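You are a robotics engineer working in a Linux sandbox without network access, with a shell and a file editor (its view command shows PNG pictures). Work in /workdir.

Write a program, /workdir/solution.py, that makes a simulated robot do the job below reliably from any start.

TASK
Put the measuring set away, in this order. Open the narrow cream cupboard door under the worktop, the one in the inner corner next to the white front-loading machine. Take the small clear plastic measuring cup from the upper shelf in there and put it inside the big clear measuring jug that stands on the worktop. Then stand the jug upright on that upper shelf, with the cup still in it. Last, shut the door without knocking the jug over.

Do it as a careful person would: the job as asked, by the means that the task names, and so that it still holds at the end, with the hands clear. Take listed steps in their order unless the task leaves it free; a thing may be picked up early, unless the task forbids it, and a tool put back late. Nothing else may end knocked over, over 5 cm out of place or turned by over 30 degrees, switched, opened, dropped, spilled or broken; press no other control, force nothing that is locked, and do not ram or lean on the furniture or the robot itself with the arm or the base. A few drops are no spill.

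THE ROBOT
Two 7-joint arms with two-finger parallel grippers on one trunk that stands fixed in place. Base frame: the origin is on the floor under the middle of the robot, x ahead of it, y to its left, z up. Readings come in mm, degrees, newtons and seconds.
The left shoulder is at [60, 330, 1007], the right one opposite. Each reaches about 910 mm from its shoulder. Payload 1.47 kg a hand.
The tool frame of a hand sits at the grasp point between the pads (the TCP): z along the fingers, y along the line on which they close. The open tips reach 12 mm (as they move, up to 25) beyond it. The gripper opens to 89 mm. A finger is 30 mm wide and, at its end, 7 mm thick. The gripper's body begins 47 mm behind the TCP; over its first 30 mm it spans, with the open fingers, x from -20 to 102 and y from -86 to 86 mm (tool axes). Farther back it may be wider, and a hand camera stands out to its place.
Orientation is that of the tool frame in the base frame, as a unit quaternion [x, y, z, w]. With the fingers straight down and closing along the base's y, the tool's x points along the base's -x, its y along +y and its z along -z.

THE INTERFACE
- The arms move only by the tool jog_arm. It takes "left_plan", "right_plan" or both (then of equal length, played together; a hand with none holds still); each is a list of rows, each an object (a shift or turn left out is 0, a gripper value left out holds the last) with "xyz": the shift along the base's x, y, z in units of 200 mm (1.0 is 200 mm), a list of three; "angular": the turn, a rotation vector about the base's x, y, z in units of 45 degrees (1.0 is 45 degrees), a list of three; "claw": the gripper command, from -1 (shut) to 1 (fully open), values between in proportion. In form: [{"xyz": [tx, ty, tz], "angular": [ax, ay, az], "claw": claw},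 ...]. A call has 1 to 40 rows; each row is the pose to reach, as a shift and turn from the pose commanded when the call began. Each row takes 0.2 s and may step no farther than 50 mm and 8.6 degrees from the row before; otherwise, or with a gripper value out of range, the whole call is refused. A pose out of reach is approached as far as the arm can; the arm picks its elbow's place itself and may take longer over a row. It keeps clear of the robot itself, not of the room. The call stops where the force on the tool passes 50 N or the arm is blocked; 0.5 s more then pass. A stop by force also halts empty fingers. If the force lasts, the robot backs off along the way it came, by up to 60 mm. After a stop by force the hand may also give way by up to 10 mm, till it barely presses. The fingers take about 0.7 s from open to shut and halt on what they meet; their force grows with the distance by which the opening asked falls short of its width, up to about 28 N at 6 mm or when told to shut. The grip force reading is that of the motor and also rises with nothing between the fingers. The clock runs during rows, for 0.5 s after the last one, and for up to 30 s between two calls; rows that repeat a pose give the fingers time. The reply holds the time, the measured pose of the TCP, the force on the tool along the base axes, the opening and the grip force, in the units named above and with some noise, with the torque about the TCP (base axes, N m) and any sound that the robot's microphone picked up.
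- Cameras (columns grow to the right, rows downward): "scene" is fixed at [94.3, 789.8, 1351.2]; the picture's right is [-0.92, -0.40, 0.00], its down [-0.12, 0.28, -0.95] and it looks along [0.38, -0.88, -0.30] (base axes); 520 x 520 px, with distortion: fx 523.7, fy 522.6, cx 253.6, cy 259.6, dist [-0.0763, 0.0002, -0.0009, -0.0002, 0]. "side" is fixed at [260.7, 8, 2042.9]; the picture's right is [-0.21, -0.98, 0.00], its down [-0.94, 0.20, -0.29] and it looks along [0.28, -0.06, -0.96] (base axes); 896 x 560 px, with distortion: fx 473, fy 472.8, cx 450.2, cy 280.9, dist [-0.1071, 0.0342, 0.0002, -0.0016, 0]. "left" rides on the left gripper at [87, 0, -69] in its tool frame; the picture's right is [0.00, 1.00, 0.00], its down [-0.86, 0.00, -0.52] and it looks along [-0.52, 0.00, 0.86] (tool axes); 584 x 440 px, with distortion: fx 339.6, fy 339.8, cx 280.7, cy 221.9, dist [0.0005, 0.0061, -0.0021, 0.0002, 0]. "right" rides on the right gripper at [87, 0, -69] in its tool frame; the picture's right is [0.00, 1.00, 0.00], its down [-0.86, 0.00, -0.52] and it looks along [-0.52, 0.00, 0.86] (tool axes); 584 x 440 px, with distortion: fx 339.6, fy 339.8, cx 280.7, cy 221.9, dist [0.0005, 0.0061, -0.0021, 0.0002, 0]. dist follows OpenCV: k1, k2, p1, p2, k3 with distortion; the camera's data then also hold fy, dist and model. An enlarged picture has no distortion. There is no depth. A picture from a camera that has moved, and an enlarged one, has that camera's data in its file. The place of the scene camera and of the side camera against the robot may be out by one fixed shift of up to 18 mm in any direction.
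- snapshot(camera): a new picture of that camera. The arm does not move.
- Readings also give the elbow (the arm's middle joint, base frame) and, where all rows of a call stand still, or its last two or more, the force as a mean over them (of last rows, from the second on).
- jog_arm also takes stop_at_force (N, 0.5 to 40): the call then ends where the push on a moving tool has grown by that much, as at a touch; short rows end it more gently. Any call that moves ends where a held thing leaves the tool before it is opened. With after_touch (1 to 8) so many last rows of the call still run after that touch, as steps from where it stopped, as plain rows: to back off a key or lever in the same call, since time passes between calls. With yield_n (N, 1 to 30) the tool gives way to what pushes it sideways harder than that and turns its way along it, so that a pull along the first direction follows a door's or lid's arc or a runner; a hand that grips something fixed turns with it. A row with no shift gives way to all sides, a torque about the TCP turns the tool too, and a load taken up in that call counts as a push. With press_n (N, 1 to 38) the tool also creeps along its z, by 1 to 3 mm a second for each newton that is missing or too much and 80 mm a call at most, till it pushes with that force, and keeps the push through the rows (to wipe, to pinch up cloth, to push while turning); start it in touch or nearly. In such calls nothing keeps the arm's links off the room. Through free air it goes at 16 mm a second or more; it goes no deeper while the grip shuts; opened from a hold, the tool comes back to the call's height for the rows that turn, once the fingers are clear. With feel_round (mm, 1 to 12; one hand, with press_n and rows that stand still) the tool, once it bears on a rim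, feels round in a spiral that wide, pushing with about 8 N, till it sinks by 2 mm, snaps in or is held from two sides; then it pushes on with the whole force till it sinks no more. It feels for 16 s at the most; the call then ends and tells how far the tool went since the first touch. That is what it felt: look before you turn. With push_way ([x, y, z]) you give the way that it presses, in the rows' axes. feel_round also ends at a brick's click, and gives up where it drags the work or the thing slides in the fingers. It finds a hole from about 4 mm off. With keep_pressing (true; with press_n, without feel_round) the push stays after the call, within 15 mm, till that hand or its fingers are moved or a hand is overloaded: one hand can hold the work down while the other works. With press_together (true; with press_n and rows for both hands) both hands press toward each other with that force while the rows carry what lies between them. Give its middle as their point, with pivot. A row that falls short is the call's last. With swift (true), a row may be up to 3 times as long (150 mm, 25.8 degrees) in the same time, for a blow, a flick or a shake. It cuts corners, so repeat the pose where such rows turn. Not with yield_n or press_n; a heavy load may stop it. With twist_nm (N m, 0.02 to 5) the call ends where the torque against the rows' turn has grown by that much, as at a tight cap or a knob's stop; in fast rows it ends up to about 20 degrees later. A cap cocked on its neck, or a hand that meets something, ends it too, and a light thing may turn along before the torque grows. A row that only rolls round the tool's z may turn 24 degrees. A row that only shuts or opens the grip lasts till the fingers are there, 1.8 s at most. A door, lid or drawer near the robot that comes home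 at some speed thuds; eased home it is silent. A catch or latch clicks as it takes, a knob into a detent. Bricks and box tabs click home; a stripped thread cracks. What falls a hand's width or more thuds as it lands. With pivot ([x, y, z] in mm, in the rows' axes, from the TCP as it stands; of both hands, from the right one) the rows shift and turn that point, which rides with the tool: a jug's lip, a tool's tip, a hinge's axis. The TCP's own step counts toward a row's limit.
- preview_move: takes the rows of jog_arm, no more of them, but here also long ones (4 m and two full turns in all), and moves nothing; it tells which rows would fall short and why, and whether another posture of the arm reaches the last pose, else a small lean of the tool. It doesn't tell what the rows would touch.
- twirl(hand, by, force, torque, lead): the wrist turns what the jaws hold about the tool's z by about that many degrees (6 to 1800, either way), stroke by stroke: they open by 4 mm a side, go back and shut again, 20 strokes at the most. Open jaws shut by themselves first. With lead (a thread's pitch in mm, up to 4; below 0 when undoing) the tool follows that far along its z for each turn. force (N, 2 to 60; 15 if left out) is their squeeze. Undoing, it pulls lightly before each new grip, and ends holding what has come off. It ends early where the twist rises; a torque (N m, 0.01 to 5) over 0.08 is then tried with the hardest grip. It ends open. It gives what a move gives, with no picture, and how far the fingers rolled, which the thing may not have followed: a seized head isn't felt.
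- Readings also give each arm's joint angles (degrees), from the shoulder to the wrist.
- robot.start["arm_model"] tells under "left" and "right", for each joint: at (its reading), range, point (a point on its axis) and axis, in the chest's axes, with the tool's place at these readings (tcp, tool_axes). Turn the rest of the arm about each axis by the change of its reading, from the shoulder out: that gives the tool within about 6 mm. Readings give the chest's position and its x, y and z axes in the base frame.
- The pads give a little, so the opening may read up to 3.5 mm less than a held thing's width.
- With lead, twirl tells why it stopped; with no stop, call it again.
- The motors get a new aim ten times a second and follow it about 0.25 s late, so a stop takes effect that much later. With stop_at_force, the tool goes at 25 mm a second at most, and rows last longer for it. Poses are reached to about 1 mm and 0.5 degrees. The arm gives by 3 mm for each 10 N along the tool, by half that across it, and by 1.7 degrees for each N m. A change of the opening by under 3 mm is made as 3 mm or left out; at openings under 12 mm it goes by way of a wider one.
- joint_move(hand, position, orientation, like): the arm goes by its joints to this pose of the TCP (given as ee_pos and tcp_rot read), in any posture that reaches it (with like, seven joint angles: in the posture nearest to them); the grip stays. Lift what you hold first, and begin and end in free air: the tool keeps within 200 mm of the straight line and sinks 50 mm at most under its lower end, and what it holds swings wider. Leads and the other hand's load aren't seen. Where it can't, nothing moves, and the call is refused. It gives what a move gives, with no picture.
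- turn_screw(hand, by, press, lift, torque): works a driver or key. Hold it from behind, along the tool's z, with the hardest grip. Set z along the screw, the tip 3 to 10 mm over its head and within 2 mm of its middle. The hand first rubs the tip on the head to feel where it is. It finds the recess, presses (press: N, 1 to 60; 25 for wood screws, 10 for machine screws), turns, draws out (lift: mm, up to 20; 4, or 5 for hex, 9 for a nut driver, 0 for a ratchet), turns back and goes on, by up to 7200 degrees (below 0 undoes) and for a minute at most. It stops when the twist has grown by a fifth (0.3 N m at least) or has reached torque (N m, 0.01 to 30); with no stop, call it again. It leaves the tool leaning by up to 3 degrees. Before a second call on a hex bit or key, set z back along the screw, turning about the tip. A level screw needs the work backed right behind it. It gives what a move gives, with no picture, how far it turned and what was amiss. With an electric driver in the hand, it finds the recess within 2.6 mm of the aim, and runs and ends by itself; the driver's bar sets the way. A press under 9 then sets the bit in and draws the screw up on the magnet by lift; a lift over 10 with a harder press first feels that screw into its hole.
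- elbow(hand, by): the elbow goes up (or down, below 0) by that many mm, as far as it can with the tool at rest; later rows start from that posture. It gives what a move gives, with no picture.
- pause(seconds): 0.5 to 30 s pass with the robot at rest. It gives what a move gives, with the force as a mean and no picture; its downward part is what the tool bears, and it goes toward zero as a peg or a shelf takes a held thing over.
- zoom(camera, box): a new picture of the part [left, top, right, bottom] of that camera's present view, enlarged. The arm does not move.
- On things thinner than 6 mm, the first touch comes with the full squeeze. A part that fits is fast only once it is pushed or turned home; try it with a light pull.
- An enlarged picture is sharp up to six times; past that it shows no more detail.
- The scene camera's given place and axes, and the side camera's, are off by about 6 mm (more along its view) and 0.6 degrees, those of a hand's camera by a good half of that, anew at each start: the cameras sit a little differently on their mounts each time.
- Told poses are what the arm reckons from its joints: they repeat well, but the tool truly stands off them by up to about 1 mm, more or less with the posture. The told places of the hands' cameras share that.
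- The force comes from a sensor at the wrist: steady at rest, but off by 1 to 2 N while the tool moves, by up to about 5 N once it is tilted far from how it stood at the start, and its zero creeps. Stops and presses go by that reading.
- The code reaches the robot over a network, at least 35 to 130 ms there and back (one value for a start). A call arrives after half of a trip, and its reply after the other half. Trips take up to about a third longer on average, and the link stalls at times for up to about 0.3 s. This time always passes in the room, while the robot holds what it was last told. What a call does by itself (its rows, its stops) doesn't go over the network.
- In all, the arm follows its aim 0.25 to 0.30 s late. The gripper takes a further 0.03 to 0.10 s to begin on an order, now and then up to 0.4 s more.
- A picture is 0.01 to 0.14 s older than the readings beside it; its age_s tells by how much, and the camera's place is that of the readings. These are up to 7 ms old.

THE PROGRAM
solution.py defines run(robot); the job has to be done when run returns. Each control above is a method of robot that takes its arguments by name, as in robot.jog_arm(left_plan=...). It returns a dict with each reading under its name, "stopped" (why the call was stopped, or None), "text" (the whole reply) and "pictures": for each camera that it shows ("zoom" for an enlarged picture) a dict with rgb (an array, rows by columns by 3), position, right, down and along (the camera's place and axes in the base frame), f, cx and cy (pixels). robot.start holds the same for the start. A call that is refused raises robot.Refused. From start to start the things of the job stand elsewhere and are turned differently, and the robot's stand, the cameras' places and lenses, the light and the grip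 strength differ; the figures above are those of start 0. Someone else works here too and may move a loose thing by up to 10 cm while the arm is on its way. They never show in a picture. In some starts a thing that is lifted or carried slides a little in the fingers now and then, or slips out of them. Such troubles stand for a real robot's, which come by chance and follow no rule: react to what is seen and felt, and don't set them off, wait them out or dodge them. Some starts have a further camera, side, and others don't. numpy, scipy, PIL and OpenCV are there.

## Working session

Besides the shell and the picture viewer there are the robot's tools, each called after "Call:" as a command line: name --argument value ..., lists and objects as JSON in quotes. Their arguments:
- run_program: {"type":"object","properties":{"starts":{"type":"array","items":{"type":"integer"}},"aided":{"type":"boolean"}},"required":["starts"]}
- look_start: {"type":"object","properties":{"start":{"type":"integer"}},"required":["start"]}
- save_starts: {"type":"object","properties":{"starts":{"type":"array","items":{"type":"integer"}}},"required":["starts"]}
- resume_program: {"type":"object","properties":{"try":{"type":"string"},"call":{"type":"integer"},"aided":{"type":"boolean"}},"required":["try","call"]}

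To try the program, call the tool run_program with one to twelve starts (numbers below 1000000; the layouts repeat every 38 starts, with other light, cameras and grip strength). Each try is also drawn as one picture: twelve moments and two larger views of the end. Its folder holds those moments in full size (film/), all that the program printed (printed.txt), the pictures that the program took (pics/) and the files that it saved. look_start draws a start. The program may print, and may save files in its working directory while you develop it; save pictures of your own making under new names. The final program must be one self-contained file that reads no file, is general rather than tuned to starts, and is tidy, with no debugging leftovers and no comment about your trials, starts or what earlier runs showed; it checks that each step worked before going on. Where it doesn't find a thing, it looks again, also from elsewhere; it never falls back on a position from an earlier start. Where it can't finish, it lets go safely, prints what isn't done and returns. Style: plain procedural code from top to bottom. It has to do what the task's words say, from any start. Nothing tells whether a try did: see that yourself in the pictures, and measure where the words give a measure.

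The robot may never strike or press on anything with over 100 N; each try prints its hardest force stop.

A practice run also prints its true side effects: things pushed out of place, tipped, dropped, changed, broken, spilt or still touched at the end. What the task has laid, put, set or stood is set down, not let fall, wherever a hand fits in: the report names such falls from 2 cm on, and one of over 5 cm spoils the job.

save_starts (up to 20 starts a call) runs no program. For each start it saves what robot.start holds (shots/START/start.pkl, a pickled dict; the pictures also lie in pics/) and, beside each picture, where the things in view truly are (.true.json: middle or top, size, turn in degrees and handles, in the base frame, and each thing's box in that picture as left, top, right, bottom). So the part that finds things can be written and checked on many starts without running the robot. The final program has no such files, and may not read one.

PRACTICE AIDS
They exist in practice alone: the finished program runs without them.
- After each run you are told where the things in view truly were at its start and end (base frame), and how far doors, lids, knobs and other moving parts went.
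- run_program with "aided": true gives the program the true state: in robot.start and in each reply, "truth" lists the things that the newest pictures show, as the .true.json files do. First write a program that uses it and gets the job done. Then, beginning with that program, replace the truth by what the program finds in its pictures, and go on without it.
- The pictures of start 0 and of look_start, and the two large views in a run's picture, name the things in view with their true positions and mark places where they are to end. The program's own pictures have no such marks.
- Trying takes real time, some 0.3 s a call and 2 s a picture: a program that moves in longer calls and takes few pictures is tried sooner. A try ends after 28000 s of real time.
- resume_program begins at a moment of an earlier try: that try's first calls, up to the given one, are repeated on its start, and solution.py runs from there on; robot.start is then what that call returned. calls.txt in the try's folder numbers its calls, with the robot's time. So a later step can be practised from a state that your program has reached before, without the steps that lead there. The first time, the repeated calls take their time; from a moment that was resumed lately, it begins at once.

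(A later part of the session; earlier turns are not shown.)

Call:
run_program --starts '[78,95,108,90,92,94,96,99,100,101,103,104]' --aided true

```text
start 78: the program ran to its end; ended at 239 s after 88 calls; force stops 0; side effects: measuring jug tipped; picture: runs/029_start78/film.png
truly, at the start (base frame, mm): corner cupboard door middle [816.0, -190.0, 530.0], turned to 0.0 degrees (shut 0.0, open 72.0); measuring jug middle [626.0, -443.0, 1008.0], turned 145.0 degrees
truly, at the end (base frame, mm): corner cupboard door middle [771.0, 13.0, 530.0], turned to 69.4 degrees (shut 0.0, open 72.0); measuring jug middle [341.0, -470.0, 48.0], turned -64.0 degrees
truly, parts that move: corner cupboard door turns from 0 (shut) to 72 (open) degrees: 0 at the start, 0 to 69.4 on the way, 69.4 at the end; tumble dryer start button slides from 0 (shut) to 2 (open) mm: -0 at the start, -0 to -0 on the way, -0 at the end; tumble dryer power button slides from 0 (shut) to 2 (open) mm: -0 at the start, -0 to -0 on the way, -0 at the end; tumble dryer programme dial turns from 0 (shut) to 300 (open) degrees: -0 at the start, -0 to -0 on the way, -0 at the end; tumble dryer door turns from 0 (shut) to 100 (open) degrees: 0 at the start, 0 to 0 on the way, 0 at the end; dishwasher door turns from 0 (shut) to 88 (open) degrees: -0 at the start, -0 to -0 on the way, -0 at the end

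start 95: the program ran to its end; ended at 1993 s after 671 calls; force stops 0; side effects: none; picture: runs/029_start95/film.png
truly, at the start (base frame, mm): corner cupboard door middle [710.0, -84.0, 530.0], turned to 0.0 degrees (shut 0.0, open 72.0); measuring jug middle [523.0, -353.0, 1008.0], turned 120.0 degrees
truly, at the end (base frame, mm): corner cupboard door middle [666.0, 120.0, 530.0], turned to 69.8 degrees (shut 0.0, open 72.0); egg water measure middle [890.0, -444.0, 571.0], turned -129.0 degrees; measuring jug middle [602.0, -273.0, 1008.0], turned 108.0 degrees; top corner cupboard shelf top [929.0, -302.0, 533.0], turned -135.0 degrees; potted thyme middle [691.0, -508.0, 1046.0], turned -135.0 degrees
truly, parts that move: corner cupboard door turns from 0 (shut) to 72 (open) degrees: 0 at the start, 0 to 69.8 on the way, 69.8 at the end; tumble dryer start button slides from 0 (shut) to 2 (open) mm: -0 at the start, -0 to -0 on the way, -0 at the end; tumble dryer power button slides from 0 (shut) to 2 (open) mm: -0 at the start, -0 to -0 on the way, -0 at the end; tumble dryer programme dial turns from 0 (shut) to 300 (open) degrees: -0 at the start, -0 to -0 on the way, -0 at the end; tumble dryer door turns from 0 (shut) to 100 (open) degrees: 0 at the start, 0 to 0 on the way, 0 at the end; dishwasher door turns from 0 (shut) to 88 (open) degrees: -0 at the start, -0 to -0 on the way, -0 at the end

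start 108: the program ran to its end; ended at 256 s after 102 calls; force stops 2, the hardest at 63 N; side effects: measuring jug tipped; measuring jug is still touched; picture: runs/029_start108/film.png
truly, at the start (base frame, mm): corner cupboard door middle [604.0, -120.0, 530.0], turned to 0.0 degrees (shut 0.0, open 72.0); measuring jug middle [624.0, -352.0, 1008.0], turned 96.0 degrees
truly, at the end (base frame, mm): corner cupboard door middle [560.0, 85.0, 530.0], turned to 70.0 degrees (shut 0.0, open 72.0); egg water measure middle [696.0, -416.0, 571.0], turned -15.0 degrees; measuring jug middle [479.0, -256.0, 1028.0], turned 16.0 degrees; potted thyme middle [752.0, -624.0, 1046.0], turned -135.0 degrees
truly, parts that move: corner cupboard door turns from 0 (shut) to 72 (open) degrees: 0 at the start, 0 to 70 on the way, 70 at the end; tumble dryer start button slides from 0 (shut) to 2 (open) mm: -0 at the start, -0 to -0 on the way, -0 at the end; tumble dryer power button slides from 0 (shut) to 2 (open) mm: -0 at the start, -0 to -0 on the way, -0 at the end; tumble dryer programme dial turns from 0 (shut) to 300 (open) degrees: -0 at the start, -0 to -0 on the way, -0 at the end; tumble dryer door turns from 0 (shut) to 100 (open) degrees: 0 at the start, 0 to 0 on the way, 0 at the end

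start 90: the program ran to its end; ended at 499 s after 200 calls; force stops 0; side effects: none; picture: runs/029_start90/film.png
truly, at the start (base frame, mm): corner cupboard door middle [604.0, -190.0, 530.0], turned to 0.0 degrees (shut 0.0, open 72.0); measuring jug middle [403.0, -495.0, 1008.0], turned 74.0 degrees
truly, at the end (base frame, mm): corner cupboard door middle [604.0, -190.0, 530.0], turned to -0.0 degrees (shut 0.0, open 72.0); egg water measure middle [699.0, -341.0, 575.0], turned -52.0 degrees; measuring jug middle [669.0, -355.0, 605.0], turned 141.0 degrees; top corner cupboard shelf top [823.0, -408.0, 533.0], turned -135.0 degrees
truly, parts that move: corner cupboard door turns from 0 (shut) to 72 (open) degrees: 0 at the start, 0 to 70.5 on the way, -0 at the end; tumble dryer start button slides from 0 (shut) to 2 (open) mm: -0 at the start, -0 to -0 on the way, -0 at the end; tumble dryer power button slides from 0 (shut) to 2 (open) mm: -0 at the start, -0 to -0 on the way, -0 at the end; tumble dryer programme dial turns from 0 (shut) to 300 (open) degrees: -0 at the start, -0 to -0 on the way, -0 at the end; tumble dryer door turns from 0 (shut) to 100 (open) degrees: 0 at the start, 0 to 0 on the way, 0 at the end; dishwasher door turns from 0 (shut) to 88 (open) degrees: -0 at the start, -0 to -0 on the way, -0 at the end

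start 92: the program ran to its end; ended at 462 s after 185 calls; force stops 0; side effects: none; picture: runs/029_start92/film.png
truly, at the start (base frame, mm): corner cupboard door middle [604.0, -120.0, 530.0], turned to 0.0 degrees (shut 0.0, open 72.0); measuring jug middle [732.0, -65.0, 1008.0], turned -145.0 degrees
truly, at the end (base frame, mm): corner cupboard door middle [604.0, -120.0, 530.0], turned to -0.0 degrees (shut 0.0, open 72.0); egg water measure middle [703.0, -245.0, 575.0], turned 106.0 degrees; measuring jug middle [697.0, -233.0, 605.0], turned 131.0 degrees
truly, parts that move: corner cupboard door turns from 0 (shut) to 72 (open) degrees: 0 at the start, 0 to 70.3 on the way, -0 at the end; tumble dryer start button slides from 0 (shut) to 2 (open) mm: -0 at the start, -0 to -0 on the way, -0 at the end; tumble dryer power button slides from 0 (shut) to 2 (open) mm: -0 at the start, -0 to -0 on the way, -0 at the end; tumble dryer programme dial turns from 0 (shut) to 300 (open) degrees: -0 at the start, -0 to -0 on the way, -0 at the end; tumble dryer door turns from 0 (shut) to 100 (open) degrees: 0 at the start, 0 to 0 on the way, 0 at the end

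start 94: the program ran to its end; ended at 653 s after 264 calls; force stops 0; side effects: none; picture: runs/029_start94/film.png
truly, at the start (base frame, mm): corner cupboard door middle [604.0, -120.0, 530.0], turned to 0.0 degrees (shut 0.0, open 72.0); measuring jug middle [669.0, -425.0, 1008.0], turned 81.0 degrees
truly, at the end (base frame, mm): corner cupboard door middle [604.0, -120.0, 530.0], turned to -0.0 degrees (shut 0.0, open 72.0); egg water measure middle [726.0, -247.0, 575.0], turned -25.0 degrees; measuring jug middle [713.0, -236.0, 605.0], turned 140.0 degrees; top corner cupboard shelf top [823.0, -337.0, 533.0], turned -135.0 degrees
truly, parts that move: corner cupboard door turns from 0 (shut) to 72 (open) degrees: 0 at the start, 0 to 70.1 on the way, -0 at the end; tumble dryer start button slides from 0 (shut) to 2 (open) mm: -0 at the start, -0 to -0 on the way, -0 at the end; tumble dryer power button slides from 0 (shut) to 2 (open) mm: -0 at the start, -0 to -0 on the way, -0 at the end; tumble dryer programme dial turns from 0 (shut) to 300 (open) degrees: -0 at the start, -0 to -0 on the way, -0 at the end; tumble dryer door turns from 0 (shut) to 100 (open) degrees: 0 at the start, 0 to 0 on the way, 0 at the end; dishwasher door turns from 0 (shut) to 88 (open) degrees: -0 at the start, -0 to -0 on the way, -0 at the end

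start 96: the program ran to its end; ended at 343 s after 143 calls; force stops 0; side effects: none; picture: runs/029_start96/film.png
truly, at the start (base frame, mm): corner cupboard door middle [604.0, -190.0, 530.0], turned to 0.0 degrees (shut 0.0, open 72.0); measuring jug middle [787.0, -84.0, 1008.0], turned -64.0 degrees
truly, at the end (base frame, mm): corner cupboard door middle [604.0, -190.0, 530.0], turned to -0.0 degrees (shut 0.0, open 72.0); egg water measure middle [725.0, -324.0, 575.0], turned 27.0 degrees; measuring jug middle [712.0, -310.0, 605.0], turned 130.0 degrees
truly, parts that move: corner cupboard door turns from 0 (shut) to 72 (open) degrees: 0 at the start, 0 to 69.3 on the way, -0 at the end; tumble dryer start button slides from 0 (shut) to 2 (open) mm: -0 at the start, -0 to -0 on the way, -0 at the end; tumble dryer power button slides from 0 (shut) to 2 (open) mm: -0 at the start, -0 to -0 on the way, -0 at the end; tumble dryer programme dial turns from 0 (shut) to 300 (open) degrees: -0 at the start, -0 to -0 on the way, -0 at the end; tumble dryer door turns from 0 (shut) to 100 (open) degrees: 0 at the start, 0 to 0 on the way, 0 at the end

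start 99: the program ran to its end; ended at 637 s after 258 calls; force stops 0; side effects: none; picture: runs/029_start99/film.png
truly, at the start (base frame, mm): corner cupboard door middle [675.0, -190.0, 530.0], turned to 0.0 degrees (shut 0.0, open 72.0); measuring jug middle [768.0, -206.0, 1008.0], turned -14.0 degrees
truly, at the end (base frame, mm): corner cupboard door middle [675.0, -190.0, 530.0], turned to -0.0 degrees (shut 0.0, open 72.0); egg water measure middle [822.0, -342.0, 575.0], turned -134.0 degrees; measuring jug middle [811.0, -331.0, 605.0], turned 143.0 degrees; top corner cupboard shelf top [894.0, -408.0, 533.0], turned -135.0 degrees
truly, parts that move: corner cupboard door turns from 0 (shut) to 72 (open) degrees: 0 at the start, 0 to 71 on the way, -0 at the end; tumble dryer start button slides from 0 (shut) to 2 (open) mm: -0 at the start, -0 to -0 on the way, -0 at the end; tumble dryer power button slides from 0 (shut) to 2 (open) mm: -0 at the start, -0 to -0 on the way, -0 at the end; tumble dryer programme dial turns from 0 (shut) to 300 (open) degrees: -0 at the start, -0 to -0 on the way, -0 at the end; tumble dryer door turns from 0 (shut) to 100 (open) degrees: 0 at the start, 0 to 0 on the way, 0 at the end; kettle lid turns from 0 (shut) to 82 (open) degrees: -0 at the start, -0 to -0 on the way, -0 at the end; kettle switch turns from 0 (shut) to 14 (open) degrees: 0 at the start, 0 to 0 on the way, 0 at the end; dishwasher door turns from 0 (shut) to 88 (open) degrees: -0 at the start, -0 to -0 on the way, -0 at the end

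start 100: the program ran to its end; ended at 379 s after 159 calls; force stops 0; side effects: none; picture: runs/029_start100/film.png
truly, at the start (base frame, mm): corner cupboard door middle [675.0, -120.0, 530.0], turned to 0.0 degrees (shut 0.0, open 72.0); measuring jug middle [715.0, -209.0, 1008.0], turned -89.0 degrees
truly, at the end (base frame, mm): corner cupboard door middle [675.0, -120.0, 530.0], turned to -0.0 degrees (shut 0.0, open 72.0); egg water measure middle [790.0, -228.0, 575.0], turned 12.0 degrees; measuring jug middle [772.0, -225.0, 605.0], turned 166.0 degrees; top corner cupboard shelf top [893.0, -337.0, 533.0], turned -135.0 degrees
truly, parts that move: corner cupboard door turns from 0 (shut) to 72 (open) degrees: 0 at the start, 0 to 69.2 on the way, -0 at the end; tumble dryer programme dial turns from 0 (shut) to 300 (open) degrees: -0 at the start, -0 to -0 on the way, -0 at the end; tumble dryer power button slides from 0 (shut) to 2 (open) mm: -0 at the start, -0 to -0 on the way, -0 at the end; tumble dryer start button slides from 0 (shut) to 2 (open) mm: -0 at the start, -0 to -0 on the way, -0 at the end; tumble dryer door turns from 0 (shut) to 100 (open) degrees: 0 at the start, 0 to 0 on the way, 0 at the end; dishwasher door turns from 0 (shut) to 88 (open) degrees: -0 at the start, -0 to -0 on the way, -0 at the end

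start 101: the program ran to its end; ended at 395 s after 170 calls; force stops 0; side effects: none; picture: runs/029_start101/film.png
truly, at the start (base frame, mm): corner cupboard door middle [604.0, -190.0, 530.0], turned to 0.0 degrees (shut 0.0, open 72.0); measuring jug middle [823.0, -220.0, 1008.0], turned 7.0 degrees
truly, at the end (base frame, mm): corner cupboard door middle [604.0, -190.0, 530.0], turned to -0.0 degrees (shut 0.0, open 72.0); egg water measure middle [760.0, -324.0, 575.0], turned 48.0 degrees; measuring jug middle [745.0, -320.0, 605.0], turned 128.0 degrees
truly, parts that move: corner cupboard door turns from 0 (shut) to 72 (open) degrees: 0 at the start, 0 to 70.9 on the way, -0 at the end; tumble dryer start button slides from 0 (shut) to 2 (open) mm: -0 at the start, -0 to -0 on the way, -0 at the end; tumble dryer power button slides from 0 (shut) to 2 (open) mm: -0 at the start, -0 to -0 on the way, -0 at the end; tumble dryer programme dial turns from 0 (shut) to 300 (open) degrees: -0 at the start, -0 to -0 on the way, -0 at the end; tumble dryer door turns from 0 (shut) to 100 (open) degrees: 0 at the start, 0 to 0 on the way, 0 at the end; dishwasher door turns from 0 (shut) to 88 (open) degrees: -0 at the start, -0 to -0 on the way, -0 at the end

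start 103: the program ran to its end; ended at 574 s after 232 calls; force stops 0; side effects: none; picture: runs/029_start103/film.png
truly, at the start (base frame, mm): corner cupboard door middle [604.0, -120.0, 530.0], turned to 0.0 degrees (shut 0.0, open 72.0); measuring jug middle [802.0, -134.0, 1008.0], turned 5.0 degrees
truly, at the end (base frame, mm): corner cupboard door middle [604.0, -120.0, 530.0], turned to -0.0 degrees (shut 0.0, open 72.0); egg water measure middle [732.0, -250.0, 575.0], turned -57.0 degrees; measuring jug middle [717.0, -238.0, 605.0], turned 145.0 degrees; top corner cupboard shelf top [823.0, -337.0, 533.0], turned -135.0 degrees
truly, parts that move: corner cupboard door turns from 0 (shut) to 72 (open) degrees: 0 at the start, 0 to 70 on the way, -0 at the end; tumble dryer start button slides from 0 (shut) to 2 (open) mm: -0 at the start, -0 to -0 on the way, -0 at the end; tumble dryer power button slides from 0 (shut) to 2 (open) mm: -0 at the start, -0 to -0 on the way, -0 at the end; tumble dryer programme dial turns from 0 (shut) to 300 (open) degrees: -0 at the start, -0 to -0 on the way, -0 at the end; tumble dryer door turns from 0 (shut) to 100 (open) degrees: 0 at the start, 0 to 0 on the way, 0 at the end; dishwasher door turns from 0 (shut) to 88 (open) degrees: -0 at the start, -0 to -0 on the way, -0 at the end

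start 104: the program ran to its end; ended at 536 s after 218 calls; force stops 0; side effects: none; picture: runs/029_start104/film.png
truly, at the start (base frame, mm): corner cupboard door middle [675.0, -49.0, 530.0], turned to 0.0 degrees (shut 0.0, open 72.0); measuring jug middle [734.0, -178.0, 1008.0], turned 89.0 degrees
truly, at the end (base frame, mm): corner cupboard door middle [675.0, -49.0, 530.0], turned to -0.0 degrees (shut 0.0, open 72.0); egg water measure middle [818.0, -181.0, 575.0], turned 2.0 degrees; measuring jug middle [804.0, -173.0, 605.0], turned 142.0 degrees; top corner cupboard shelf top [893.0, -267.0, 533.0], turned -135.0 degrees
truly, parts that move: corner cupboard door turns from 0 (shut) to 72 (open) degrees: 0 at the start, 0 to 70.6 on the way, -0 at the end; tumble dryer start button slides from 0 (shut) to 2 (open) mm: -0 at the start, -0 to -0 on the way, -0 at the end; tumble dryer power button slides from 0 (shut) to 2 (open) mm: -0 at the start, -0 to -0 on the way, -0 at the end; tumble dryer programme dial turns from 0 (shut) to 300 (open) degrees: -0 at the start, -0 to -0 on the way, -0 at the end; tumble dryer door turns from 0 (shut) to 100 (open) degrees: 0 at the start, 0 to 0 on the way, 0 at the end; dishwasher door turns from 0 (shut) to 88 (open) degrees: -0 at the start, -0 to -0 on the way, -0 at the end
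```

```bash
cd /workdir; ls; python dev/digest.py 029 | cut -c1-400
```

```text
dev
pics
runs
shots
solution.py
start0
029_start78 Sj OPEN Sc pj COV a LOST !set_aside Sj Sj Sj Sj Sj Sj Sj !nest_cup LETGO real 672 clock 238.0
      refine 2.9 q0.63 | [30]cup@533 e[42  5] dy0 q0.33 s1.00 tt0 | [49]jug@936 e[13  2] dy1 q0.56 s0.92 tt0 | [53]jug@936 e[15  1] dy1 q0.37 s0.88 tt0 | [56] jog..0 STOP stopped in row 9 (right hand): the held thing left the tool; the commanded pose is now the measured one | [63]jug@936 e[354 353] dy-5 q0.27 s1.00 tt86 | [64]jug@936 e[355 352] dy-7 q0.23 s1.00 tt86 | [67]jug@936 e[613 186] dy-177
029_start90 Sj OPEN Sc pj COV a Sc pc a NEST pc SHELF pj SHUT real 1270 clock 498.8
      [60]jug@936 e[ 3 -8] dy-13 q0.49 s0.73 tt0 | sag 10.4 err [-12.9   1.    0.9   0.1   1.7  -0.6] | [102]cup@533 e[1 0] dy0 q0.28 s1.00 tt0 | [120]cup@936 e[4 0] dy0 q0.53 s1.00 tt0
029_start92 Sj OPEN Sc pj COV a Sc pc a NEST pc SHELF pj SHUT real 1237 clock 461.9
      [26]cup@533 e[41 12] dy0 q0.32 s1.00 tt0 | sag 2.6 err [-13.3  -1.8   1.6  -0.    2.2   1.3] | [112]cup@936 e[ 0 -1] dy0 q0.53 s1.00 tt0
029_start94 Sj OPEN Sc RJ pj a pj COV a Sc pc a NEST pc SHELF pj SHUT real 1721 clock 652.6
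      [5]jug@936 e[ 0 13] dy-83 q0.35 s1.00 tt0 | refine 0.5 q0.76 | [55]jug@936 e[2 2] dy-35 q0.74 s0.24 tt1 | [87]jug@936 e[10  5] dy-1 q0.57 s0.76 tt0 | sag 1.8 err [-0.6 -0.8 20.4 -0.   0.5  0.8] | [190]cup@936 e[-1  1] dy0 q0.55 s1.00 tt0
029_start95 Sj OPEN Sc !draw_cup_near pj COV a !draw_cup_near pj !pick !draw_cup_near RJ pj a !draw_cup_near pj COV a !draw_cup_near RJ pj a !draw_cup_near RJ pj a !draw_cup_near pj COV a !draw_cup_near pj COV a !draw_cup_near pj COV a !draw_cup_near pj COV a Sc !draw_cup_near pj COV a !draw_cup_near pj COV a !draw_cup_near pj COV a !draw_cup_near pj COV a !nest_cup LETGO real 5835 clock 1992.6
      [30]cup@533 e[-4  4] dy0 q0.28 s1.00 tt0 | sag 8.0 err [-9.1 -3.  24.  -0.2  6.   1.7] | [107]jug@936 e[10 -1] dy2 q0.67 s0.93 tt0 | [160]jug@936 e[10  0] dy0 q0.62 s0.88 tt0 | [164]jug@936 e[16 -1] dy2 q0.39 s0.86 tt0 | sag -1.0 err [-14.4   3.8   2.4  -0.3   1.5  -2.5] | [183]held jug q0.34 | sag 43.3 err [-19.7   8.2  56.1   2.   24.9  -3.4] | [188]jug@936 e[11 -3] dy1 q0.8 s0.68 tt0 | [2
029_start96 Sj OPEN Sc pc a RJ pj a NEST pc SHELF pj SHUT real 921 clock 342.8
029_start99 Sj OPEN Sc RJ pj a RJ pj a pj COV a Sc pc a NEST pc SHELF pj SHUT real 1674 clock 636.4
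      [126]jug@936 e[10  7] dy-131 q0.72 s0.70 tt0 | sag 0.7 err [-6.5  1.8 -2.9  0.  -1.3 -1.2]
029_start100 Sj OPEN Sc pc a RJ pj a NEST pc SHELF pj SHUT real 974 clock 379.4
      [5]jug@936 e[12  2] dy1 q0.54 s1.00 tt0 | [6]jug@936 e[10  0] dy1 q0.7 s1.00 tt0 | refine 7.1 q1.32 | [132]held jug q0.39
029_start101 Sj OPEN Sc pc a RJ pj a NEST pc SHELF RJ pj a pj SHUT real 1059 clock 395.4
      [5]jug@936 e[ 3 11] dy-3 q0.62 s1.00 tt0 | [6]jug@936 e[7 9] dy0 q0.74 s1.00 tt0 | [153]jug@533 e[10  7] dy2 q0.65 s1.00 tt0 | [154]jug@533 e[9 6] dy2 q0.6 s1.00 tt0
029_start103 Sj OPEN Sc RJ pj a pj COV a Sc pc a NEST pc SHELF pj SHUT real 1561 clock 574.3
      [34]cup@533 e[-2 -4] dy0 q0.29 s1.00 tt0 | [47]jug@936 e[-1 -1] dy39 q0.6 s0.58 tt1 | sag 6.6 err [-11.4   0.8  16.5   0.    4.   -0.4]
029_start104 Sj OPEN Sc RJ pj a pj !pick pj COV a Sc pc a NEST pc SHELF pj SHUT real 1444 clock 535.5
029_start108 Sj OPEN Sc pj COV a !set_aside !nest_cup LETGO a !set_aside a !lower !set_aside a !lower !set_aside real 719 clock 256.3
      [6]jug@936 e[13  4] dy1 q0.73 s1.00 tt0 | [7]jug@936 e[11  0] dy-1 q0.82 s1.00 tt0 | [32]cup@533 e[ 2 -2] dy0 q0.29 s1.00 tt0 | [42]cup@533 e[10 -3] dy0 q0.45 s1.00 tt0 | [54]jug@936 e[ 8 -8] dy-1 q0.66 s0.71 tt0 | [69]held jug q0.29 | sag -44.9 err [ 10.1   5.5  21.5  -0.7 -15.2  -0.8] | [84] jog..ol passed its limit at 55 N (the readings are from after the stop); the commanded pose is now 
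```

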